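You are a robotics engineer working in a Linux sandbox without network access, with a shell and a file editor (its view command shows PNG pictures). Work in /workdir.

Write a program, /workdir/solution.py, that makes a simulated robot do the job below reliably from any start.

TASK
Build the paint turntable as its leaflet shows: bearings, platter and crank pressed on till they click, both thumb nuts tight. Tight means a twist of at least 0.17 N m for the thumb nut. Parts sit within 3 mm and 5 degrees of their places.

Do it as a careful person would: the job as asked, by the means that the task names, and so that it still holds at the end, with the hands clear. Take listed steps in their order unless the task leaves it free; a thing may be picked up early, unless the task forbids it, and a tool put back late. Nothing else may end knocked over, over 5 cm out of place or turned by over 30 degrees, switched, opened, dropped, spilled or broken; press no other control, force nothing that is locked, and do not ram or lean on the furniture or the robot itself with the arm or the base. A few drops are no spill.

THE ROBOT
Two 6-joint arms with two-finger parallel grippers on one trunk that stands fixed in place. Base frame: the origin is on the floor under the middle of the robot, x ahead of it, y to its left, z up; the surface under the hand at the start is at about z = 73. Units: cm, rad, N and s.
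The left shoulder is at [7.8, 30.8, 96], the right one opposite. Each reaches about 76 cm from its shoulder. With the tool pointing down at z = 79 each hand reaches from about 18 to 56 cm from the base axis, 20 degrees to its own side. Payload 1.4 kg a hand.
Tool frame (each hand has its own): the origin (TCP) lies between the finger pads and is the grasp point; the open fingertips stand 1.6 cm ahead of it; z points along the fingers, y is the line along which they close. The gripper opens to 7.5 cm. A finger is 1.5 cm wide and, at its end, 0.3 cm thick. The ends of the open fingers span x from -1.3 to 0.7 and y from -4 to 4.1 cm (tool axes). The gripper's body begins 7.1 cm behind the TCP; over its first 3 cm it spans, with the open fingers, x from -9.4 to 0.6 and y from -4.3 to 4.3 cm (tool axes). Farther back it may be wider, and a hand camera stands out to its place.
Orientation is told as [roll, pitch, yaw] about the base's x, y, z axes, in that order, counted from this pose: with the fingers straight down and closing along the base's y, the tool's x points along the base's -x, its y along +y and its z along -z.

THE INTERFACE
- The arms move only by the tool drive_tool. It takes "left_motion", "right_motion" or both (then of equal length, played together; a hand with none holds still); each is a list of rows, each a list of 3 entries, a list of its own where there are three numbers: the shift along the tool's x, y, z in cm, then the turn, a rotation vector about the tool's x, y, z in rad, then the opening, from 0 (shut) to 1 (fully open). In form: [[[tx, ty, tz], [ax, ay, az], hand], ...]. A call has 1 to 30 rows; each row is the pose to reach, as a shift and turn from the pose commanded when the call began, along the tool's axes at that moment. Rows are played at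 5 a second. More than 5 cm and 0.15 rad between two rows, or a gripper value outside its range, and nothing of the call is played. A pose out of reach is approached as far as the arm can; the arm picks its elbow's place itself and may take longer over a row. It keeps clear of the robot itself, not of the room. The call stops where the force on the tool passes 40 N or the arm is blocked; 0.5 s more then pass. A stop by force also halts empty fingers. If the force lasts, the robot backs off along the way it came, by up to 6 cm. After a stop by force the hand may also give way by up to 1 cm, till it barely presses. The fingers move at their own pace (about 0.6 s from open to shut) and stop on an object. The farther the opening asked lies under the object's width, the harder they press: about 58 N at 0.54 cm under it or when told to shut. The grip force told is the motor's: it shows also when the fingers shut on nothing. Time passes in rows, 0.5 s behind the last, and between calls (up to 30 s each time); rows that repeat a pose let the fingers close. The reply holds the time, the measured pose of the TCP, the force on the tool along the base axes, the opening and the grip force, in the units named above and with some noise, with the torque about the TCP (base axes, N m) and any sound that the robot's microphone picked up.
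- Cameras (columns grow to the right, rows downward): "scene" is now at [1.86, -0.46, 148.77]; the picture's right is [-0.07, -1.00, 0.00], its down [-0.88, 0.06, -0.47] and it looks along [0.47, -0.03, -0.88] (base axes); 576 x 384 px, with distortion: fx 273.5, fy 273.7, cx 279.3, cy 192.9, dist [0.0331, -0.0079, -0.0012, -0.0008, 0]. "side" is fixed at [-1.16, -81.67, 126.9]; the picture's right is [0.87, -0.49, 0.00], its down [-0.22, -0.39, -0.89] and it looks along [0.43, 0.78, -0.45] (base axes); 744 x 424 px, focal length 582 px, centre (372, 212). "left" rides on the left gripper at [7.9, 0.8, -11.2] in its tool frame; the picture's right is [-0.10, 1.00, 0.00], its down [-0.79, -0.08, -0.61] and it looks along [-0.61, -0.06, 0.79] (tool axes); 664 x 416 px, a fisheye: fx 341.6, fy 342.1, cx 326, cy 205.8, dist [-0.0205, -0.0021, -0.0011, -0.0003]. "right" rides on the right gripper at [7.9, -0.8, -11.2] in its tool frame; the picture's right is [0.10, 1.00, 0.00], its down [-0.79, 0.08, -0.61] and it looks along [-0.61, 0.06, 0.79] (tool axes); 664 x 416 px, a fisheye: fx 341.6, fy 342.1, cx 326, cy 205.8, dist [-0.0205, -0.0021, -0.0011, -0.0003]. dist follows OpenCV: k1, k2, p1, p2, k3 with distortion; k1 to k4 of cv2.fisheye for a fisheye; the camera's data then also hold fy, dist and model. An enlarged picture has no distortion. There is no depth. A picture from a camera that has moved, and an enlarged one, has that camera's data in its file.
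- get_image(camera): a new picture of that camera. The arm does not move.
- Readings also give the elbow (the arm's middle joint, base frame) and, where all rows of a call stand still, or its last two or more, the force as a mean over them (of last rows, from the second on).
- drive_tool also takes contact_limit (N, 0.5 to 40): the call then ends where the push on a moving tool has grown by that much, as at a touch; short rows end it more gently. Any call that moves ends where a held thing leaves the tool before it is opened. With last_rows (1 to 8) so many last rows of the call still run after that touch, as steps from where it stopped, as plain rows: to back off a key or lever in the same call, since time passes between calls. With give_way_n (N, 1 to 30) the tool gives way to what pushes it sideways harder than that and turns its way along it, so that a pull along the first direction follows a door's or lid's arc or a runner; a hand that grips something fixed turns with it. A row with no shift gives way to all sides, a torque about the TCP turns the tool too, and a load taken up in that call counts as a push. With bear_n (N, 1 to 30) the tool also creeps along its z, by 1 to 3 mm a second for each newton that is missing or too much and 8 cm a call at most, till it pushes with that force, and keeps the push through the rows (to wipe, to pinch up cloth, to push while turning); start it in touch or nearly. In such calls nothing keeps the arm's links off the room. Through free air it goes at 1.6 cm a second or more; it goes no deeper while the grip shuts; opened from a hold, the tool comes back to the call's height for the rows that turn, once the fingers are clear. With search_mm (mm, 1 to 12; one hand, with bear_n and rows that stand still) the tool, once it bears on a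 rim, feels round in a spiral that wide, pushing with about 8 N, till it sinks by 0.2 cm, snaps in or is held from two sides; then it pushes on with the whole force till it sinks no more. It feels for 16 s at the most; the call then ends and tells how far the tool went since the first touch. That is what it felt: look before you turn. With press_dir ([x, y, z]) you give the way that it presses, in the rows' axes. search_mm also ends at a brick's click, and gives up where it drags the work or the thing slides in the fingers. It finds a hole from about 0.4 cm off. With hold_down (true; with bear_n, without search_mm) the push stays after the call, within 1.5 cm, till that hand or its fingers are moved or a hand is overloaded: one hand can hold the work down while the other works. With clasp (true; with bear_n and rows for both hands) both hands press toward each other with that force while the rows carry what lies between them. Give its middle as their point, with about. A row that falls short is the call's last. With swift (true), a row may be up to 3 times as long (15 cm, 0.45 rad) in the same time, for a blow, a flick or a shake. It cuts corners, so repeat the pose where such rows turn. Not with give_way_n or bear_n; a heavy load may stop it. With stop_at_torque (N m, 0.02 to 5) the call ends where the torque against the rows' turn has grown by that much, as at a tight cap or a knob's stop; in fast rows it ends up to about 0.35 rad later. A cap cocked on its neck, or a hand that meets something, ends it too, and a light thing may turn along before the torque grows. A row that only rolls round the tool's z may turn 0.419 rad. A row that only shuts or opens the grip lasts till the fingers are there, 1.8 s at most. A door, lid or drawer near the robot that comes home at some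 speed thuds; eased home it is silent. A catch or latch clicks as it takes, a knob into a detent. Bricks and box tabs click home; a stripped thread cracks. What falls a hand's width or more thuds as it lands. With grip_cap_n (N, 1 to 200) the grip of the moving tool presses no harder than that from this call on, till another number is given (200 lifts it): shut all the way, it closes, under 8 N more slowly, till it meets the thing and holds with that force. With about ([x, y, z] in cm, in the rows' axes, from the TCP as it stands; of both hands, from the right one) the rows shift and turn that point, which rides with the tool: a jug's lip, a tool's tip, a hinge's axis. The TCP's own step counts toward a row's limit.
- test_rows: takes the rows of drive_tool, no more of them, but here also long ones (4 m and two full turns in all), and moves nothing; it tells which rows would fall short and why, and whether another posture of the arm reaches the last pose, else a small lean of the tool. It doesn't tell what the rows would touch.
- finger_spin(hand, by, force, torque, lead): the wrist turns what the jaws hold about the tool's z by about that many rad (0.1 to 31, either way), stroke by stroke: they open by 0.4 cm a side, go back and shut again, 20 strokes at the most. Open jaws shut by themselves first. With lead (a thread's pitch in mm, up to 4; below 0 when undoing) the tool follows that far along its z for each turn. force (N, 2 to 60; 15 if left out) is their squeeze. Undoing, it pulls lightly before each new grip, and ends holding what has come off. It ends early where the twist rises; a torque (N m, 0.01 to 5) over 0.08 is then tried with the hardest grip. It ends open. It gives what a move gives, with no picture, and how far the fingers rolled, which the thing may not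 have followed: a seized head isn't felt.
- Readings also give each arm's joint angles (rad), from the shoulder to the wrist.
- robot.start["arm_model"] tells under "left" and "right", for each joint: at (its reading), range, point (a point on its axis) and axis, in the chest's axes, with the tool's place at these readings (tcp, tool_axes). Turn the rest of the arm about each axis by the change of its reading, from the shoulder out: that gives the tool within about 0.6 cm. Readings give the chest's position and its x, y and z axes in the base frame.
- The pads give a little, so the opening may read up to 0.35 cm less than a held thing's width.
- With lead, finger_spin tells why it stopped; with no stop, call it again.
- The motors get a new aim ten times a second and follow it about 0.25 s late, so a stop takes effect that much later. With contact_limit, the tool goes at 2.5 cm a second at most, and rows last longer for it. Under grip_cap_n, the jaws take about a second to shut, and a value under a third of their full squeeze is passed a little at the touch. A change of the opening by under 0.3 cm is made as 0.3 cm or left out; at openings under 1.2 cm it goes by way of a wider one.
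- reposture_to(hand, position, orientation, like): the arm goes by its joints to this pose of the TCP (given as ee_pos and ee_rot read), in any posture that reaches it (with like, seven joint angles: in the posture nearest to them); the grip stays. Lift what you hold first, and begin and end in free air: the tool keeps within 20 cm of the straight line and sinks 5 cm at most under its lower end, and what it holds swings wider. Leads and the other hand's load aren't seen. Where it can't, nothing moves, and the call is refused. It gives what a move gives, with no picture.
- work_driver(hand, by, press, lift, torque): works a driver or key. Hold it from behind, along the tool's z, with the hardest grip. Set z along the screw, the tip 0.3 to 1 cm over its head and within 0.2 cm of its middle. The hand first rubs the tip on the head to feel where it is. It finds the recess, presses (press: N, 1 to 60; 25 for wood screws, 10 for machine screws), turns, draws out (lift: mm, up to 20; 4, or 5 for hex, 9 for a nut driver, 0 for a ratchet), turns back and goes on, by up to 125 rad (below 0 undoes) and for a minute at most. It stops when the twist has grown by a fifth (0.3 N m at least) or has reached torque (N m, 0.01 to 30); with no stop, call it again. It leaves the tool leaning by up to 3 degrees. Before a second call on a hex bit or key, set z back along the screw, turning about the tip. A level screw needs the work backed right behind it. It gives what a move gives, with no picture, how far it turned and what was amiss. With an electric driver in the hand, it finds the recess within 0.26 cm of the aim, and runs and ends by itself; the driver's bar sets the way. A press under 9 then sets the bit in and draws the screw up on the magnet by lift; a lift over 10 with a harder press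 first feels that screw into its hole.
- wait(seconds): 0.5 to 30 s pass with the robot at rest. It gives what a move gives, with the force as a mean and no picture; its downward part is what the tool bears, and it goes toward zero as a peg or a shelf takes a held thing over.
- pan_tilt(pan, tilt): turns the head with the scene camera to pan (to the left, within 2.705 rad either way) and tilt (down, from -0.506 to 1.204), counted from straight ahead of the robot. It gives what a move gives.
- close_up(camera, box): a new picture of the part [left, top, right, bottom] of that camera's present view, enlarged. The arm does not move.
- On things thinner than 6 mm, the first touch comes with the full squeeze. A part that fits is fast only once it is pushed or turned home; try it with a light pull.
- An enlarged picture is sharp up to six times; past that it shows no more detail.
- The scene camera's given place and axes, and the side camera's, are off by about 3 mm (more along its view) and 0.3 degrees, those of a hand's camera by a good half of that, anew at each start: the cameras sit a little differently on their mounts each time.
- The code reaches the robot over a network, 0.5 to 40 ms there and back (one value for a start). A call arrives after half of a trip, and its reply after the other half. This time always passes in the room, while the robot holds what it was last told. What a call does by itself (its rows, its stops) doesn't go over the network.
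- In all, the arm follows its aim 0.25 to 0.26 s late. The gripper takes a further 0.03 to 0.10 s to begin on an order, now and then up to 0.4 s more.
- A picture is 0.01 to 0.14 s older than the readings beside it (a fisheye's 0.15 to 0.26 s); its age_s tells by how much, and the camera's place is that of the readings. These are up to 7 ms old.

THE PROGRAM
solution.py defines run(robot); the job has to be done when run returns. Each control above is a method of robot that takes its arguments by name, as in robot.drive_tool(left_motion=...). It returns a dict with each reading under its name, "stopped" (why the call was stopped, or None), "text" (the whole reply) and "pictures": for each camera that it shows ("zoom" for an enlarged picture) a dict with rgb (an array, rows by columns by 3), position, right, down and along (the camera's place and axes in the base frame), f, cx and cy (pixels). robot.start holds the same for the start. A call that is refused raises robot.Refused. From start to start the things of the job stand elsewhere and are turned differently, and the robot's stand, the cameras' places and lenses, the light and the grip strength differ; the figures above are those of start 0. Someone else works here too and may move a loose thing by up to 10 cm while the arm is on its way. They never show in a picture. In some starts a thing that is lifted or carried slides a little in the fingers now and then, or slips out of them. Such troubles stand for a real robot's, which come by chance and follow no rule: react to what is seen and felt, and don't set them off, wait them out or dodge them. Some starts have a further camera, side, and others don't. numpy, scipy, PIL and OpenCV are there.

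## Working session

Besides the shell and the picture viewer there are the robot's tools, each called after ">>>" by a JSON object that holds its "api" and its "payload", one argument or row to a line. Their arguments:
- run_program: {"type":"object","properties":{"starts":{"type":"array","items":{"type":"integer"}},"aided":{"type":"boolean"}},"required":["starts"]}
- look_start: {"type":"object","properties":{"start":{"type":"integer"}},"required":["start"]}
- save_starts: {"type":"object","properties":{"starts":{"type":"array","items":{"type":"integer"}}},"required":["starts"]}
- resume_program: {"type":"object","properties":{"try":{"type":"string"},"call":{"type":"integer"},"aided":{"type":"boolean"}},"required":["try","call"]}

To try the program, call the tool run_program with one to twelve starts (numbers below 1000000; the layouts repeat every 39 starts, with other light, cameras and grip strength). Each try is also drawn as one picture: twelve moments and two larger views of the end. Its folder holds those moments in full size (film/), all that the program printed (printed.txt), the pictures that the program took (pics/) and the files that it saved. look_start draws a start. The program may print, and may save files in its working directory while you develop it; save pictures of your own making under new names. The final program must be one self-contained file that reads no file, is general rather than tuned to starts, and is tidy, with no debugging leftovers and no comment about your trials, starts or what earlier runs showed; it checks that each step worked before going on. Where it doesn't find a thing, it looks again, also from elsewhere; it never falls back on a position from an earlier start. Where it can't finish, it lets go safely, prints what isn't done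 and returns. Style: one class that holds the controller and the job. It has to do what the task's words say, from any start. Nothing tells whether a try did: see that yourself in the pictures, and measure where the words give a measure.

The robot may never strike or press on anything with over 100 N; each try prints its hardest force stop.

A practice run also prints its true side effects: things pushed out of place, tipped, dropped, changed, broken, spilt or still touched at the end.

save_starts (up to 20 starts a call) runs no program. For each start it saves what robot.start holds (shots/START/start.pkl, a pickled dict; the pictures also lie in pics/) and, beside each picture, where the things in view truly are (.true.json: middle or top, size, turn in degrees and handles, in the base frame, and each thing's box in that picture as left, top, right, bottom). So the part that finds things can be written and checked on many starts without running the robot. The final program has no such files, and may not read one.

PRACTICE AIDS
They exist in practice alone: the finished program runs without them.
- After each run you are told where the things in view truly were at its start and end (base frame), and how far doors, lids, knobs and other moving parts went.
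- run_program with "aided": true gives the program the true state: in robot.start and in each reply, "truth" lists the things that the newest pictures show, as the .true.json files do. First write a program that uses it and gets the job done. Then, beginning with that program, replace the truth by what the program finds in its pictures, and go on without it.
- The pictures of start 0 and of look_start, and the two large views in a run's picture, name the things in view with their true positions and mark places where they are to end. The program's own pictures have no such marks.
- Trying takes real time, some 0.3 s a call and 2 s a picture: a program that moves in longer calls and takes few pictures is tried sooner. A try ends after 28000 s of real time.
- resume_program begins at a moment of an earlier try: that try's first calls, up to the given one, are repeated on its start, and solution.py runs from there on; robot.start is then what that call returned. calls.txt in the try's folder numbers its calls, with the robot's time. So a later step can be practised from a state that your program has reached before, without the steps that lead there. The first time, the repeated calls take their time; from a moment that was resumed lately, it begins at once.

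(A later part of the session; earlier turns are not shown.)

```bash
cd /workdir && cat src/50_control.py src/55_looking.py
```

```text
HEAD_POSES = 2 * [(-0.12, 1.04), (-0.12, 1.12), (0.1, 1.0), (-0.3, 1.0), (-0.12, 0.96)]
WANDER = 0.45  # the highest speed of a restless part
GRAB_TIME = 3.5  # from the last look at a part till the fingers have it
CROWDED = 45  # a grip that costs more would touch something
STROKE_STEP, STROKE_OPENING = 7.5 * DEG, 3.8
# How much the shoulder lifts and the elbow folds halfway through a journey, from no detour to the widest.
ARCHES = [(0, 0), (0.06, 0), (0.12, 0.03), (0.2, 0.05), (0.2, 0.2), (0.1, -0.15), (0.32, 0.1), (0.1, -0.3), (0.45, 0.3)]
THREADED = 1.5  # turns after which a nut cannot be lifted off
PROOFS = 2  # in so many separate grips a nut has to show its twist


class Setback(Exception):
    """A step did not work and may be tried again."""


class Builder:
    """Controls both arms and carries out the job."""

    def __init__(self, robot):
        self.robot, self.step = robot, None
        self.clicked, self.owed = False, 0  # whether the present step has had its click, and how many are still due
        self.troubles = (Setback, robot.Refused, ValueError, cv2.error)
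        self.arms = [make_arm(name, robot.start) for name in ('right', 'left')]
        self.take_readings(robot.start)
        self.lenses = robot.start['pictures']
        for arm in self.arms:
            arm.mount = inv(self.tool_of(arm)) @ camera_of(self.lenses[arm.name])
        self.base, self.parts, self.fixtures = None, [], []
        self.tried, self.absent = [], []  # in the present step: the grips tried, and the parts that were not found
        self.clutter, self.bare = np.zeros(GRID_SHAPE), None
        self.by_hand = False  # whether a hand's camera overlooks the table in place of the head's
        self.steps = [SimpleNamespace(kind=kind, seat=pose((x, 0, z)), entry=entry, part=None, done=False,
                                      doubted=False, turns=0.0, idle=[], twists=[], proofs=0)
                      for kind, x, z, entry in LEAFLET]

    # ------------------------------------------------------------ moving

    def listen(self, reply):
        """Counts the clicks; a push fit that pops out has to click once more."""
        self.clicked |= 'snap' in reply['text']
        self.owed += reply['text'].count('pop') - reply['text'].count('snap')

    def take_readings(self, reply):
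        """Notes a reply's sounds and readings; the tool's pose gives the joint angles finer than they are read."""
        self.reply = reply
        self.listen(reply)
        for arm in self.arms:
            turn = Rotation.from_euler('xyz', reply[arm.name + '_ee_rot']) * Rotation.from_rotvec((0, np.pi, 0))
            tool = pose(reply[arm.name + '_ee_pos'] + arm.origin, turn.as_rotvec())
            arm.read = solve_joints(arm, tool, np.array(reply[arm.name + '_joint angles'])[JOINTS])[0][0]
            arm.width = reply[arm.name + '_grip_width']

    def tool_of(self, arm):
        """Where the tool truly is, by the readings and the calibration."""
        return forward(arm, arm.read + arm.offset)[0]

    def speeds_of(self, arm, point):
        """How a point that rides with the tool shifts and turns with each joint."""
        tool, jacobian = forward(arm, arm.read + arm.offset)
        jacobian[:3] += np.cross(jacobian[3:], point - tool[:3, 3], axis=0)
        return jacobian

    def play(self, arm, aims, opening=None, squeeze=FULL_GRIP):
        """Commands the joint angles of each row in turn."""
        if opening is not None:
            arm.opening = float(np.clip(opening, 0, 7.5))
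        options, arm.squeeze = {} if squeeze == arm.squeeze else {'grip_cap_n': squeeze}, squeeze
        for first in range(0, len(aims), 30):
            chunk = np.clip(aims[first:first + 30], *arm.stops.T)
            steps = [twist(step) for step in inv(forward(arm, arm.aim)[0]) @ forward(arm, chunk)[0]]
            rows = [[step[:3].tolist(), step[3:].tolist(), arm.opening / 7.5] for step in steps]
            self.take_readings(self.robot.drive_tool(**{arm.name + '_motion': rows}, **options))
            if self.reply['stopped'] or 'out of reach' in self.reply['text']:
                arm.aim = arm.read.copy()
                arm.berth = min(arm.berth + 0.4 * ("robot's body" in self.reply['text']), 1.6)
                raise Setback(f"the {arm.name} arm stopped: {self.reply['stopped'] or 'out of reach'}")
            arm.aim = chunk[-1]

    def paced(self, arm, aims, speed):
        """Rows from the present aim through these aims, easing in and out, with the tool no faster than speed."""
        aims = np.array([arm.aim, *aims])
        tools = forward(arm, aims)[0]
        shifts = norm(np.diff(tools[:, :3, 3], axis=0), axis=1)
        turns = Rotation.from_matrix(tools[1:, :3, :3] @ tools[:-1, :3, :3].transpose(0, 2, 1)).magnitude()
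        swings = np.abs(np.diff(aims, axis=0))[:, :5].max(1)
        cost = np.max([shifts / (0.2 * speed), turns / 0.125, swings / (0.009 * speed)], 0)
        cost = np.r_[0, np.cumsum(cost + 1e-9)]
        count = int(cost[-1] + 1) + (cost[-1] > 1.5)
        steps = np.minimum(1, np.minimum(np.arange(1, count + 1), np.arange(count, 0, -1)) / 2)
        marks = np.cumsum(steps) / steps.sum() * cost[-1]
        return list(np.array([np.interp(marks, cost, joint) for joint in aims.T]).T)

    def follow(self, arm, path, speed, opening=None, free=True):
        """Takes the joints along a path, aiming ahead by what friction and sag hold back, and learns these if free."""
        way = np.sign(np.gradient(path, axis=0)) * (np.ptp(path, axis=0) > 0.15 * DEG)
        aims = path + arm.sag + way * arm.friction
        self.play(arm, self.paced(arm, aims, speed) + [aims[-1]], opening)
        if free:
            miss = np.clip(path[-1] - arm.read, -DEG, DEG) * (np.abs(path[-1] - path[len(path) // 2]) > 0.5 * DEG)
            arm.sag += 0.4 * miss
            arm.friction += 0.12 * miss * way[-1]

    def path_through(self, arm, tools):
        """Joint readings that take the tool from where it is through these poses, or as near to them as it gets."""
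        path, room = solve_joints(arm, tools, arm.read, arm.offset)
        path[0] = arm.read
        for k in np.flatnonzero(room[1:] < -0.02) + 1:
            path[k] = nearest_joints(arm, tools[k], path[k - 1])
        return path

    def glide(self, arm, tool, speed=8.0, opening=None, free=True):
        """Moves the tool along a straight line."""
        self.follow(arm, self.path_through(arm, between(self.tool_of(arm), tool, 7)), speed, opening, free)

    def rise(self, arm, height=HOVER, speed=10.0):
        self.glide(arm, lifted(self.tool_of(arm), height), speed, free=False)

    def settle(self, arm):
        """Waits till the arm stands still."""
        for _ in range(4):
            before = self.tool_of(arm)
            self.take_readings(self.robot.wait(seconds=0.5))
            if norm((self.tool_of(arm) - before)[:3, 3]) < 0.1:
                return

    def relax(self, arm, opening=None, rows=1):
        """Aims at where the arm is, so that it presses on nothing."""
        self.play(arm, self.paced(arm, [arm.read + arm.sag], 12) + [arm.read + arm.sag] * rows, opening)

    def anchor(self, arm):
        """Makes the robot's aim known again after a stop, by sending the arm to where it is."""
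        self.settle(arm)
        arm.aim = arm.read.copy()
        self.take_readings(self.robot.reposture_to(
            hand=arm.name, position=self.reply[arm.name + '_ee_pos'], orientation=self.reply[arm.name + '_ee_rot'],
            like=self.reply[arm.name + '_joint angles']))

    def heights(self, without=None):
        """The height map of all that stands on the table."""
        absent = [without] + [arm.held for arm in self.arms]
        things = [part for part in [self.base, *self.parts] if all(part is not other for other in absent)]
        return raised(self.clutter, solids_of(things) + self.fixtures)

    def obstacles(self, without=None):
        return widened(self.heights(without))

    def parked(self, arm):
        return np.abs(arm.read - PARK).max() < 0.1

    def park(self, arms):
        for arm in arms:
            if not self.parked(arm):
                self.travel(arm, PARK)

    def travel(self, arm, goal, opening=None):
        """Goes by the joints to a pose, arching over what stands in between; the other arm makes room first."""
        if goal is not PARK:
            self.park([other for other in self.arms if other is not arm])
        if opening and opening < arm.width - 0.5:
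            self.play(arm, [arm.aim], opening)
        shares = np.linspace(0, 1, 31)[:, None]
        path = straight = arm.read + shares * (goal - arm.read)
        if self.bare is not None:
            points, obstacles, best = hand_points(opening or arm.width), self.obstacles(), -np.inf
            if arm.held:
                points = np.vstack([points, apply(arm.grip, skin(arm.held.kind.bulk, 1.0))])
            for lift, fold in ARCHES:
                arch = straight + np.sin(np.pi * shares) ** 0.6 * [0, -lift, fold, 0, 0, 0]
                distances, heights = gaps(obstacles, forward(arm, arch + arm.offset)[0], points)
                room = np.minimum(np.minimum(distances, heights - 1).min(1), 1 + 2 * platform_gaps(arm, arch, points))
                wanted = np.minimum(2.5, np.minimum(room[0] + 8 * shares, room[-1] + 8 - 8 * shares)[:, 0])
                spare = (room - wanted)[1:-1].min()
                if spare > best + 0.05:
                    path, best = arch, spare
                if spare > -0.1:
                    break
        self.follow(arm, path, 20, opening)

    def hover(self, arm, tool, height, guess=None, opening=None):
        """Travels to so high above a tool pose."""
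        self.travel(arm, solve_joints(arm, lifted(tool, height), guess, arm.offset)[0][0], opening)

    def nudge(self, arm, point, target, turn=None, lever=1, tolerance=0.03):
        """Brings a point of the tool over a target by pulses of the wrist, which friction turns into fine steps.

        Over means on the arc along which the shoulder alone lowers it. turn is a wanted turn about the vertical,
        which counts as a shift at the end of lever.
        """
        first, joints = self.tool_of(arm), [3, 4] if turn is None else [3, 4, 5]
        wanted = before = None
        for _ in range(8):
            tool = self.tool_of(arm)
            now = apply(tool, point)
            speeds = self.speeds_of(arm, now)
            onto_level = np.c_[np.eye(2), -speeds[:2, 1] / speeds[2, 1]]
            error, effect = onto_level @ (target - now), onto_level @ speeds[:3, joints]
            if turn is not None:
                error = np.r_[error, lever * (turn - twist(tool @ inv(first))[5])]
                effect = np.vstack([effect, lever * speeds[5, joints]])
            if wanted is not None:
                gone = np.linalg.solve(effect, before - error)
                arm.breakaway[joints] += np.clip(np.sign(wanted) * (wanted - gone), -0.15 * DEG, 0.15 * DEG)
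                arm.breakaway = np.clip(arm.breakaway, arm.friction, arm.friction + 1.2 * DEG)
            if norm(error) < tolerance:
                return
            wanted, before = np.linalg.solve(effect, error), error
            wanted *= np.abs(wanted) * norm(effect, axis=0) > 0.4 * tolerance
            pulse, centre = np.zeros(6), arm.read + arm.sag
            pulse[joints] = np.sign(wanted) * (arm.breakaway[joints] + np.minimum(np.abs(wanted) / 0.45, 2.2 * DEG))
            lead_in = self.paced(arm, [centre], 12) if np.abs(arm.aim - centre)[:3].max() > 0.4 * DEG else []
            self.play(arm, lead_in + [centre + pulse, centre + np.pad(wanted, (3, 3 - len(joints)))])

    def pushing(self, arm, point, force):
        """The aim with which the arm, staying where it is, pushes down at a point with this force."""
        deflection = -force * self.speeds_of(arm, point)[2] / STIFFNESS
        return arm.read + arm.sag + deflection + np.clip(deflection, -arm.friction, arm.friction)

    def lower(self, arm, depth, force=0.0):
        """Lowers the tool by the shoulder alone, which leaves the wrist as it was set. Going up, it learns the sag."""
        speed = self.speeds_of(arm, self.tool_of(arm)[:3, 3])[2, 1]
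        aim, goal = arm.read + arm.sag, arm.read[1] - depth / speed
        slack = (1 if depth >= 0 else -1) * abs(speed) * arm.friction[1]
        aim[1] -= (depth + slack) / speed + force * speed / STIFFNESS[1]
        self.play(arm, self.paced(arm, [aim], 3) + [aim])
        if depth < 0:
            arm.sag[1] += 0.7 * np.clip(goal - arm.read[1], -DEG, DEG)

    # ------------------------------------------------------------ looking

    def look(self, arm, point, radius):
        """An enlarged picture from the hand's camera of what lies within radius of a point."""
        self.settle(arm)
        lens, camera = self.lenses[arm.name], self.tool_of(arm) @ arm.mount
        ray = apply(inv(camera), point)
        middle = [lens['cx'], lens['cy']] + lens['f'] * np.arctan2(norm(ray[:2]), ray[2]) * ray[:2] / norm(ray[:2])
        size = np.array(lens['rgb'].shape[1::-1])
        half = int(np.clip(lens['f'] * np.arctan2(radius, norm(ray)), 56, 195))
        middle = np.clip(middle, half, size - half).astype(int)
        reply = self.robot.close_up(camera=arm.name, box=[int(edge) for edge in (*(middle - half), *(middle + half))])
        self.listen(reply)
        return make_view(reply['pictures']['zoom'], camera)

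    def own_fingers(self, arm):
        return [(self.tool_of(arm), fingers(arm.width) + PALM[:1])]

    def fitted(self, *kinds):
        return [part for part in self.parts if part.seat is not None and part.kind in (kinds or KIT)]

    def loose(self, *kinds):
        return [part for part in self.parts if part.seat is None and part.kind in (kinds or KIT)]

    def assembly(self, gears=(), without=None):
        """The patches of the base and of what is fitted to it, each with what may hide it; of the gears only these."""
        covered = self.fitted(COVER)
        shown = [(part, each) for part in self.fitted(BEARING, SLEEVE, NUT) + list(gears)
                 for each in part.kind.patches[:2]]
        if covered:
            shown.append((covered[0], COVER.patches[0]))
            shown += [(gear, SHAFT_ENDS[GEARS.index(gear.kind)]) for gear in self.fitted(*GEARS)]
        areas = [(part, [apply(part.seat, piece) for piece in each.pieces], each.tone)
                 for part, each in shown if part is not without]
        areas += [(None, each.pieces, each.tone) for each in BASE.patches[:2]]
        for x, post in zip(STUDS, POSTS):
            sleeved = any(sleeve.seat[0, 3] == x for sleeve in self.fitted(SLEEVE))
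            areas.append((POSTS, [np.maximum(post, [-np.inf, -np.inf, 2.8 if covered else 2 * sleeved])], ANY))
        solids = [(part, apply(part.seat, piece)) for part in self.fitted() for piece in part.kind.bulk]
        solids += [(POSTS, post) for post in POSTS]
        patches = []
        for owner, pieces, tone in areas:
            height = np.vstack(pieces)[:, 2].min() + (0.1 if owner is None else 0.9)
            higher = [solid for part, solid in solids if part is not owner and solid[:, 2].max() > height]
            patches.append(patch(pieces, tone, higher))
        return patches

    def set_base(self, place):
        self.base.place = level(place)
        self.base.place[2, 3] = TABLE + 1.6
        for part in self.fitted():
            part.place = self.base.place @ part.seat

    def scene_view(self, pan, tilt):
        """A sharp picture of the table from the head, with both arms out of the way."""
        self.park(self.arms)
        self.take_readings(self.robot.pan_tilt(pan=pan, tilt=tilt))
        x, y = int(self.lenses['scene']['cx']), int(self.lenses['scene']['cy'])
        boxes = [[x + left, y + top, x + left + 150, y + top + 100] for top in (-97, -3) for left in (-210, -75, 60)]
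        pictures = [self.robot.close_up(camera='scene', box=box)['pictures']['zoom'] for box in boxes]
        return mosaic([make_view(picture, camera_of(picture)) for picture in pictures])

    def hand_view(self, y):
        """A sharp picture of the table from the right hand's camera, which is tipped about one place."""
        arm, views = self.arms[0], []
        for tilt in (-0.05, 0.3, 0.62):
            self.hover(arm, tool_pose((18, y, 111), 0, tilt) @ pose(-arm.mount[:3, 3]), 0, opening=7.5)
            self.settle(arm)
            for left in (50, 230, 410):
                picture = self.robot.close_up(camera=arm.name, box=[left, 5, left + 195, 155])['pictures']['zoom']
                views.append(make_view(picture, self.tool_of(arm) @ arm.mount))
        self.park(self.arms)
        return mosaic(views)

    def missing(self):
        """The parts of the kit whose places are not known."""
        wanted = list(KIT)
        for part in [self.base] * bool(self.base) + self.parts:
            wanted.remove(part.kind)
        return wanted

    def collect(self, view, tones, on_base=False, decoys=()):
        """Adds the missing parts that a view shows on the table, or on the base as well; decoys are passed over."""
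        work = [part for part in [self.base, *self.fitted()] if part]
        known = solids_of([*decoys, *self.loose()])
        known += solids_of(self.fitted(*self.missing())) + [(self.base.place, POSTS)] if on_base else solids_of(work)
        barred = (self.clutter >= WALL) | areas_over(self.clutter >= 3, 60)
        ground = raised(WALL * barred, self.fixtures + solids_of(work) * on_base)
        for part in find_kit(view, tones, self.missing(), known, ground, 0 if self.fixtures else 1.2):
            part.seen = self.reply['clock']
            if part.kind is BASE:
                self.base = part
                self.set_base(part.place)
            else:
                self.parts.append(part)

    def survey(self, head=HEAD_POSES[0]):
        """Finds the base, the loose parts and the clutter anew."""
        view = self.scene_view(*head)
        self.by_hand |= washed_out(view)
        if self.by_hand:
            view = self.hand_view(30 * head[0] - 11)
        tones = against_table(view)
        if self.base:
            turns = [self.base.place @ spin(turn) for turn in np.arange(-10, 11) * 3 * DEG]
            match = fit(view, turns, self.assembly(), 11, [1, 1, 0.1, 0.003, 0.003, 0.04])
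            moved = norm(apply(match.place, PLATE[0]) - apply(self.base.place, PLATE[0]), axis=1).max()
            if match.score > BASE.least and moved > 1.2:
                self.set_base(match.place)
        self.parts = self.fitted()
        decoys = [part for k, part in enumerate(self.absent)
                  if sum(norm((part.place - other.place)[:2, 3]) < 1 for other in self.absent[:k]) > 1]
        self.collect(view, tones, decoys=decoys)
        if not self.base:
            self.by_hand = not self.by_hand
            raise Setback('the base is not in sight')
        self.clutter, self.bare = clutter_map(view, tones, solids_of([self.base, *self.parts]))

    def view_from_above(self, arm, centre, swing=0.0, tip=0.0):
        """Takes the hand's camera to where it overlooks a point. Returns whether the arm can do that."""
        bearing, ray = np.arctan2(*(centre - arm.points[0])[1::-1]), np.array([-np.sin(0.35), 0, np.cos(0.35)])
        choices = np.array([(distance, tilt, share) for distance in (25, 29, 34, 40, 48)
                            for tilt in np.arange(6) * 0.15 for share in (1, 0.6, 0.3)])
        tools = np.array([tool_pose(centre, bearing + swing * share, tilt) @ pose(-arm.mount[:3, 3] - distance * ray)
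                          for distance, tilt, share in choices])
        angles, room = solve_joints(arm, tools, offset=arm.offset)
        distances, heights = gaps(self.obstacles(), tools, hand_points(7.5))
        costs = choices[:, 0] / 10 + 2 * np.abs(choices[:, 1] - tip) - 2 * choices[:, 2]
        costs[(room < 0.1) | (heights.min(1) < 8.5) | (distances.min(1) < 3)] = np.inf
        costs[platform_gaps(arm, angles, hand_points(7.5)) < 1] = np.inf
        if np.isfinite(costs.min()):
            self.travel(arm, angles[costs.argmin()], 7.5)
        return np.isfinite(costs.min())

    def calibrate(self, arm):
        """Finds the camera's seat from the fingers, and the joints' offsets from several views of the base."""
        prior, doubt, seen = self.base.place, 3 if self.by_hand else 0.4, []
        for swing, tip in ((0, 0), (-0.8, 0.15), (0, 0.55), (0.8, 0.15)):
            if not self.view_from_above(arm, prior[:3, 3], swing, tip):
                continue
            if not seen:
                view, tool = self.look(arm, self.tool_of(arm)[:3, 3], 5.5), self.tool_of(arm)
                match = fit(view, [tool], [patch(fingers(arm.width), DARK)], 0.6, [0.2, 0.2, 0.2, 0.003, 0.003, 0.003])
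                if match.score > 0.35:
                    arm.mount = inv(match.place) @ tool @ arm.mount
            view = self.look(arm, prior[:3, 3], 14)
            turns = (0,) if seen else (0, -0.05, 0.05, -0.1, 0.1)
            match = fit(view, [self.base.place @ spin(turn) for turn in turns], self.assembly(), 3.6 + doubt,
                        [2, 2, 2, 0.06, 0.06, 0.06], self.own_fingers(arm))
            if match.score > 0.29:
                seen.append((arm.read.copy(), inv(self.tool_of(arm)) @ match.place))
                arm.offset, place = joint_offsets(arm, seen, prior, doubt)
                self.set_base(place)
        if len(seen) < 2:
            self.base = None
            raise Setback(f'the {arm.name} camera does not find the base')
        arm.origin += prior[:3, 3] - place[:3, 3]
        self.set_base(pose(prior[:3, 3] - place[:3, 3]) @ place)
```

```bash
cd /workdir && cat src/60_handling.py src/80_job.py src/90_run.py
```

```text
    # ------------------------------------------------------------ choosing grips

    def nearly_seated(self, step):
        """The lowest pose in which the hand has to have room around a step's part."""
        return lifted(self.base.place @ step.seat, 0.9 if step.kind is BEARING else 0.3)

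    def seating_costs(self, step, arm, grips, obstacles):
        """For each grip, the cost of the best way to hold the part at its seat; a socket wants room to turn."""
        kind, goal = step.kind, self.nearly_seated(step)
        if kind is COVER:
            return rate(arm, goal @ inv(grips), kind.hold.width + 1, obstacles)[0]
        holds = np.array([spin(turn) @ grip_pose(kind, kind.hold.places[0], (kind.hold.headings or [0])[0], tilt)
                          for tilt in TILTS for turn in np.arange(24) * 15 * DEG])
        costs = rate(arm, goal @ holds, kind.hold.width + 1, obstacles)[0].reshape(len(TILTS), -1)
        if kind in KEYED:
            costs += 0.15 * cramped(costs, 1) + 0.1 * cramped(costs, 2)
        return costs.min(1)[np.abs(upright_tilt(grips)[:, None] - TILTS).argmin(1)]

    def grip_costs(self, arm, part, tools, opening, obstacles):
        """What it costs to take a part in each of these tool poses: room, a view of it, and grips that have failed."""
        costs, angles = rate(arm, tools, opening, obstacles)
        middle, eyes = apply(part.place, part.kind.middle), (tools @ arm.mount)[:, :3, 3]
        costs += 0.3 * norm(angles - arm.read, axis=1)
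        costs += 6 * out_of_sight(obstacles, middle, eyes + 1.6 * UP)
        costs += 20 * out_of_sight(obstacles, middle, eyes + HOVER * UP)
        for earlier in self.tried:
            if earlier.part.kind is part.kind and earlier.arm is arm:
                costs += 14 * np.exp(-(((tools - earlier.tool) / [0.8, 0.8, 0.8, 2.5]) ** 2).sum((1, 2)))
        return costs

    def plan(self, part, step=None):
        """The cheapest arm and grip that take a part straight to a step's seat, or else to a spot on the table."""
        best, obstacles = SimpleNamespace(part=part, cost=np.inf), self.obstacles(part)
        groups = standing_grips(part) + ([] if step else lying_grips(part))
        groups += [(tools, width, width + 0.9, extra + 9) for tools, width, opening, extra in groups
                   if opening < width + 2]
        for tools, width, opening, extra in groups:
            grips, wanted, tools = inv(tools) @ part.place, tools, off_table(tools, opening, part)
            extra = extra + (np.maximum((tools - wanted)[:, 2, 3] - 0.3, 0) / 0.15) ** 2
            if part.kind is COVER:
                extra += np.abs(carried(inv(grips), PAD[None])[:, 0, 0])
            if part.kind is CRANK and extra.min() < best.cost:
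                extra += 60 * runs_into(part, tools, opening)
            if step:
                extra += (upright_tilt(grips) / 0.3) ** 2
            else:
                leans = least_lean(grips)
                extra += np.where(leans < part.kind.hold.settles, 10 * leans, 16 + 10 * leans * upside_down(part))
                extra += (np.arccos(-tools[:, 2, 2]) / 0.6) ** 2
            for arm in self.arms:
                if extra.min() > best.cost:
                    break
                costs = extra + self.grip_costs(arm, part, tools, opening, obstacles)
                if step and costs.min() < best.cost:
                    costs += self.seating_costs(step, arm, grips, obstacles)
                k = costs.argmin()
                if costs[k] < best.cost:
                    best = SimpleNamespace(part=part, cost=costs[k], arm=arm, tool=tools[k], width=width,
                                           opening=opening)
        return best

    # ------------------------------------------------------------ picking up and putting down

    def see_part(self, arm, part, reach):
        """Measures a loose part with the hand's camera. Returns the velocity with which it wanders."""
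        kind, middle = part.kind, apply(part.place, part.kind.middle)
        reach += restless(part) * min(WANDER * (self.reply['clock'] + 1 - part.seen), 7)
        view = self.look(arm, middle, norm(np.ptp(kind.corners, axis=0)) / 2 + reach)
        guesses = [part.place]
        if kind in GEARS and reach > 1:
            guesses += [part.place @ spin(kind.period * share) for share in (1 / 3, 2 / 3)]
        if kind is NUT and reach > 1:
            guesses.append(part.place @ pose(kind.middle, (np.pi, 0, 0)) @ pose(-kind.middle))
        free = kind in GEARS + [CRANK] or lean(part.place) > 0.1
        spread = [0.7, 0.7, 0.5, 0.1, 0.1, 0.1] if free else [0.7, 0.7, 0.2, 0.02, 0.02, 0.1]
        nearer = [other for other in [self.base, *self.parts]
                  if other is not part and in_front(other, middle, view.camera[:3, 3])]
        blockers = self.own_fingers(arm) + solids_of(nearer)
        match = fit(view, guesses, kind.patches, reach, spread, blockers)
        if match.score < 0.4 and reach > 1 and kind is not COVER:
            floor = apply(part.place, kind.corners)[:, 2].min()
            for turns in attitudes(kind, 0):
                guesses = [resting(view, kind, turn, middle, floor) for turn in turns]
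                other = fit(view, guesses, kind.patches, reach, [0.7, 0.7, 0.5, 0.1, 0.1, 0.1], blockers)
                match = other if other.score > max(match.score + 0.08, 0.38) else match
        if match.score < (0.22 if kind is COVER else 0.3):
            self.absent.append(part)
            raise Setback(f'the {kind.name} is not where it was')
        velocity = (apply(match.place, kind.middle) - middle) * [1, 1, 0] / (self.reply['clock'] - part.seen)
        part.place, part.seen = match.place, self.reply['clock']
        return velocity * restless(part)

    def see_grip(self, arm, view, slack):
        """Measures how the held part sits in the hand; slack, 1 for a fresh grip, is how much slide to expect."""
        tool, kind = self.tool_of(arm), arm.held.kind
        spread = np.array([0.3, 0.1, 0.3, 0.005, 0.05, 0.01] if kind is COVER else [0.3, 0.3, 0.3, 0.06, 0.06, 0.08])
        match = fit(view, [tool @ arm.grip], kind.patches, 0.4 + 0.6 * slack, slack * spread, self.own_fingers(arm))
        if match.score < 0.8 * arm.clarity:
            guesses = [tool @ pose(PAD, (0, turn, 0)) @ pose(-PAD) @ arm.grip for turn in (0, -0.15, 0.15, -0.3, 0.3)]
            slid = fit(view, guesses, kind.patches, 1.3, 1.5 * spread, self.own_fingers(arm))
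            match = slid if slid.score > match.score + 0.04 else match
        if match.score < (0.15 if kind is COVER else 0.2):
            raise Setback(f'the {kind.name} is not seen in the hand')
        arm.grip, arm.clarity = inv(tool) @ match.place, match.score

    def check_hold(self, arm):
        """Makes sure by the opening that the part is still between the fingers."""
        if abs(arm.width - arm.span) > 0.45:
            raise Setback(f'the {arm.held.kind.name} is not in the fingers')

    def close_in(self, arm, point, leeway):
        """Brings the pads to a point in fine steps; they may end too low by leeway."""
        for _ in range(3):
            miss = point - apply(self.tool_of(arm), PAD)
            if miss[2] < -1:
                raise Setback("something is in the fingers' way")
            if norm(miss[:2]) < 0.12 and -0.12 < miss[2] < leeway:
                return
            self.nudge(arm, PAD, point, tolerance=0.08)
            miss = point - apply(self.tool_of(arm), PAD)
            if not -0.12 < miss[2] < leeway:
                self.lower(arm, -miss[2])

    def pick(self, plan):
        """Takes a part as planned, corrected by what the hand's camera shows on the way.

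        Returns False, with the hand empty, if the part turns out to lie another way and needs a new plan.
        """
        arm, part, kind, opening = plan.arm, plan.part, plan.part.kind, plan.opening
        planned, obstacles = part.place, self.obstacles(part)
        self.tried.append(plan)
        self.hover(arm, plan.tool, HOVER, opening=opening)
        for reach, height in ((2.5, 1.6), (0.6, 0)):
            eye = (self.tool_of(arm) @ arm.mount)[None, :3, 3]
            if height or not out_of_sight(obstacles, apply(part.place, kind.middle), eye)[0]:
                lead = GRAB_TIME * self.see_part(arm, part, reach)
            tool = off_table(pose(lead) @ moved_with(kind, plan.tool, planned, part.place), opening, part)[0]
            change = inv(planned) @ part.place
            if height and ((norm(twist(change)[3:]) if kind.hold.headings else lean(change)) > 14 * DEG
                           or rate(arm, tool[None], opening, obstacles)[0][0] > plan.cost + 25):
                return False
            if norm((tool - self.tool_of(arm))[:2, 3]) > 0.5:
                self.glide(arm, pose((*(tool - self.tool_of(arm))[:2, 3], 0)) @ self.tool_of(arm))
            self.glide(arm, lifted(tool, height), 5)
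        if norm(lead) < 0.4:
            self.close_in(arm, apply(tool, PAD), 0.2 if kind in GEARS else 0.5)
        self.relax(arm, 0, 3)
        if arm.width > plan.width + 0.1:
            self.settle(arm)
        if abs(arm.width - plan.width) > 0.45:
            self.relax(arm, opening, 3)
            raise Setback(f'the fingers miss the {kind.name}')
        if kind is COVER and not self.fixtures:
            self.fixtures.append((part.place, COVER_REST))
        arm.held, arm.span, arm.clarity = part, plan.width, 0.5
        arm.grip = squared(kind, inv(self.tool_of(arm)) @ pose(lead) @ part.place, apply(inv(planned) @ plan.tool, PAD))
        self.rise(arm)
        self.check_hold(arm)
        middle = apply(self.tool_of(arm) @ arm.grip, kind.middle)
        self.see_grip(arm, self.look(arm, middle, norm(np.ptp(kind.corners, axis=0)) / 2 + 0.4), 1)
        return True

    def let_go(self, arm):
        self.relax(arm)
        self.relax(arm, arm.width + 1, 2)
        part, arm.held = arm.held, None
        part.place, part.seen = self.tool_of(arm) @ arm.grip, self.reply['clock']

    def put_down_poses(self, arm, away):
        """Tool poses that set the held part on free spots, and their costs; away rules out the spot that it came from.

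        It is set upright if the grip allows that, on its side if it was upside down, and else as it lay. Spots near
        the table's edge cost more, most of all for a gear, which may roll.
        """
        part, kind, tool, heights = arm.held, arm.held.kind, self.tool_of(arm), self.heights()
        taken = raised(np.maximum(heights, ~self.bare), solids_of([part]) * away)
        room = cv2.distanceTransform((taken == 0).astype(np.uint8), cv2.DIST_L2, 5) * CELL
        spots = GRID[::10, ::10][((room > 2.8) & (np.abs(GRID - [41, -5]) < [20, 40]).all(2))[::10, ::10]]
        spots = spots[np.argsort(norm(spots - (tool + self.base.place)[:2, 3] / 2, axis=1))[:70]]
        tilts = np.unique(np.clip(upright_tilt(arm.grip) / DEG, [-8, -20, -26, -34, -44], [24, 36, 43, 50, 58])) * DEG
        turns = [tool_pose((0, 0, 0), 0, tilt) for tilt in tilts] + [pose(turn=twist(part.place @ inv(arm.grip))[3:])]
        leans = np.array([lean(turn @ arm.grip) for turn in turns])
        tipping = np.where(leans < kind.hold.settles + 2 * DEG, 12 * leans,
                           20 + 40 * np.abs(leans - (88 * DEG if upside_down(part) else lean(part.place))))
        turns = np.array([spin(yaw) @ turn for turn in turns for yaw in np.arange(18) * 20 * DEG])
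        tools = np.tile(turns, (len(spots), 1, 1, 1))
        tools[..., :2, 3] = spots[:, None] - (turns @ arm.grip @ pose(kind.middle))[:, :2, 3]
        tools[..., 2, 3] = [TABLE - apply(turn @ arm.grip, kind.corners)[:, 2].min() for turn in turns]
        clear = off_table(tools, arm.span + 1)
        around = room[cell_of(carried(clear, apply(arm.grip, skin(kind.bulk, 1.5))))].min(1)
        costs = (10 * (clear[:, 2, 3] - tools[..., 2, 3].ravel()) + np.tile(np.repeat(tipping, 18), len(spots))
                 + 8 * np.exp(-around / 1.5) + 0.1 * norm(clear[:, :2, 3] - tool[:2, 3], axis=1))
        chosen = (around > 1) & (costs < 36)
        inland = cv2.distanceTransform(morphed(self.bare, cv2.MORPH_CLOSE, 8).astype(np.uint8), cv2.DIST_L2, 5) * CELL
        costs += (50 if kind in GEARS else 12) * np.exp(-inland[cell_of(clear[:, :3, 3])] / 4)
        return clear[chosen], costs[chosen] + rate(arm, clear[chosen], arm.span + 1, widened(heights))[0]

    def plan_put_down(self, arm, step):
        """The tool's pose that sets the held part down where it is handy for a step, if there is one."""
        kind, tried, best = arm.held.kind, [], (np.inf, None)
        tools, costs = self.put_down_poses(arm, step is None)
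        for k in np.argsort(costs):
            if costs[k] > best[0] - 3 or len(tried) > 30 or np.isinf(costs[k]):
                break
            part = SimpleNamespace(kind=kind, place=tools[k] @ arm.grip)
            if not overturned(part):
                part.place = pose((*part.place[:2, 3], TABLE)) @ spin(heading(inv(swung(part.place)) @ part.place))
            marks = apply(part.place, [[6 * (kind in (COVER, CRANK)), 0, 0], [0, 0, 6]])
            if all(norm(marks - others, axis=1).max() > 5 for others in tried):
                tried.append(marks)
                onward = self.plan(part, None if overturned(part) else step).cost if step else 0
                best = min(best, (costs[k] + min(onward, 100), k))
        if best[1] is None:
            raise Setback(f'there is no room for the {kind.name}')
        return tools[best[1]]

    def put_down(self, arm, step=None):
        """Sets the held part down on the table and lifts the hand off it."""
        tool = self.plan_put_down(arm, step)
        self.hover(arm, tool, 4)
        self.glide(arm, lifted(tool, 0.5), 5)
        self.lower(arm, (self.tool_of(arm) - tool)[2, 3] + 0.2, 1)
        self.let_go(arm)
        self.relax(arm, opening_for(arm.span) + 0.6, 2)
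        self.rise(arm, speed=6)

    # ------------------------------------------------------------ getting hold of the next part

    def set_aside(self, parts, step=None):
        """Sets the handiest of these parts down on a free spot, or first a neighbour that leaves no room for the hand.

        Returns the kind of part that was moved, if any.
        """
        plan = min((self.plan(part) for part in parts), key=lambda plan: plan.cost)
        if plan.cost > CROWDED:
            others = [self.plan(other) for other in self.loose()
                      if other is not plan.part and norm((other.place - plan.part.place)[:2, 3]) < 7]
            others = [other for other in others if other.cost < CROWDED]
            if others:
                plan, step = min(others, key=lambda other: norm((other.part.place - plan.part.place)[:2, 3])), None
        if plan.cost > 2 * CROWDED:
            self.absent.append(plan.part)
            raise Setback(f'the {plan.part.kind.name} is out of reach')
        if not self.pick(plan):
            return None
        self.put_down(plan.arm, step)
        for _ in range(4):
            if restless(plan.part):
                plan = self.plan(plan.part)
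                if plan.cost < 2 * CROWDED and self.pick(plan):
                    self.put_down(plan.arm, step)
        self.survey()
        return plan.part.kind

    def search(self, kind):
        """Looks for a part from above with the hands' cameras, and then under the parts that could hide it."""
        for x, y, radius in ((*self.base.place[:2, 3], 16), (36, -22, 30), (58, -22, 30), (58, 12, 30), (36, 12, 30)):
            arm = self.arms[int(y > 0)]
            if not self.loose(kind) and self.view_from_above(arm, np.array([x, y, TABLE])):
                view = self.look(arm, [x, y, TABLE], radius)
                for on_base in (False, True):
                    self.collect(view, against_table(view), on_base)
        moved = []
        while not self.loose(kind):
            parts = [part for part in self.loose(*GEARS, PLATTER)
                     if part.kind not in moved and self.clutter[cell_of(part.place[:3, 3])] == 0]
            if not parts or len(moved) > 6:
                raise Setback(f'no {kind.name} is in sight')
            moved.append(self.set_aside([part for part in parts if part.kind in GEARS] or parts))

    def fetch(self, step):
        """Takes a part for a step in a grip that reaches its seat, and returns the arm that has it."""
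        for attempt in range(7):
            if not self.loose(step.kind):
                self.search(step.kind)
            plan = min((self.plan(part, step) for part in self.loose(step.kind)), key=lambda plan: plan.cost)
            awkward = step.kind is PLATTER and (plan.cost > 15 or lean(plan.tool) < 152 * DEG)
            if plan.cost > 30 or awkward and not attempt:
                self.set_aside(self.loose(step.kind), step)
            elif self.pick(plan):
                return plan.arm
        raise Setback(f'no grip takes the {step.kind.name} to its place')

    # ------------------------------------------------------------ the job

    def prepare(self):
        """Finds the kit and calibrates both arms on the base."""
        if not self.base:
            self.survey()
        for arm in self.arms[::-1]:
            self.calibrate(arm)
        if self.by_hand:
            self.survey()

    def carry_out(self, step):
        """Does whatever is left of a step of the leaflet."""
        if step.doubted:
            self.second_opinion(step)
        if not step.part:
            self.place(self.fetch(step), step)
        if step.kind is NUT and step.proofs < PROOFS:
            self.screw_down(step)
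        if step.kind in CLICKING and not self.clicked:
            self.press(step)
        for arm in self.arms:
            if not self.parked(arm):
                self.rise(arm, 3)

    def free_hands(self):
        """Lifts the hands off whatever they touch, and sets down what they still hold."""
        for arm in self.arms:
            if self.parked(arm):
                continue
            if arm.held and self.clicked:
                self.leave(arm, self.step)
            self.relax(arm, 0 if arm.held else arm.width + 1, 3)
            if arm.width < 0.3:
                arm.held = None
            lowest = apply(self.tool_of(arm), hand_points(arm.width))[:, 2].min()
            if lowest < TABLE + 8:
                self.rise(arm, min(TABLE + 9 - lowest, HOVER), 5)
            self.anchor(arm)
            if arm.held:
                self.put_down(arm, self.step if arm.held.kind is self.step.kind else None)

    def persist(self, action, *arguments):
        """Carries out an action; after a setback it frees the hands, looks afresh and tries again."""
        for attempt, head in enumerate(HEAD_POSES):
            try:
                if attempt:
                    self.free_hands()
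                    self.survey(head)
                action(*arguments)
                return True
            except self.troubles as reason:
                print(f'Setback: {reason}.')
        return False

    def build(self):
        """Works through the leaflet in its order, takes the hands clear and tells how it went."""
        if self.persist(self.prepare):
            for step in self.steps:
                self.step, self.clicked, self.tried, self.absent = step, False, [], []
                self.owed += step.kind in CLICKING
                for arm in self.arms:
                    arm.berth = 0.0
                step.done = self.persist(self.carry_out, step)
                if not step.done:
                    break
        for _ in range(3):
            try:
                if not all(step.done for step in self.steps):
                    self.free_hands()
                self.park(self.arms)
                break
            except self.troubles as reason:
                print(f'Setback: {reason}.')
        undone = [step.kind.name for step in self.steps if not step.done]
        if self.owed > 0 and not undone:
            undone.append('a push fit that popped out has not clicked again')
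        print('Not done: ' + ', '.join(undone) + '.' if undone else 'The turntable is built.')


def run(robot):
    Builder(robot).build()
```

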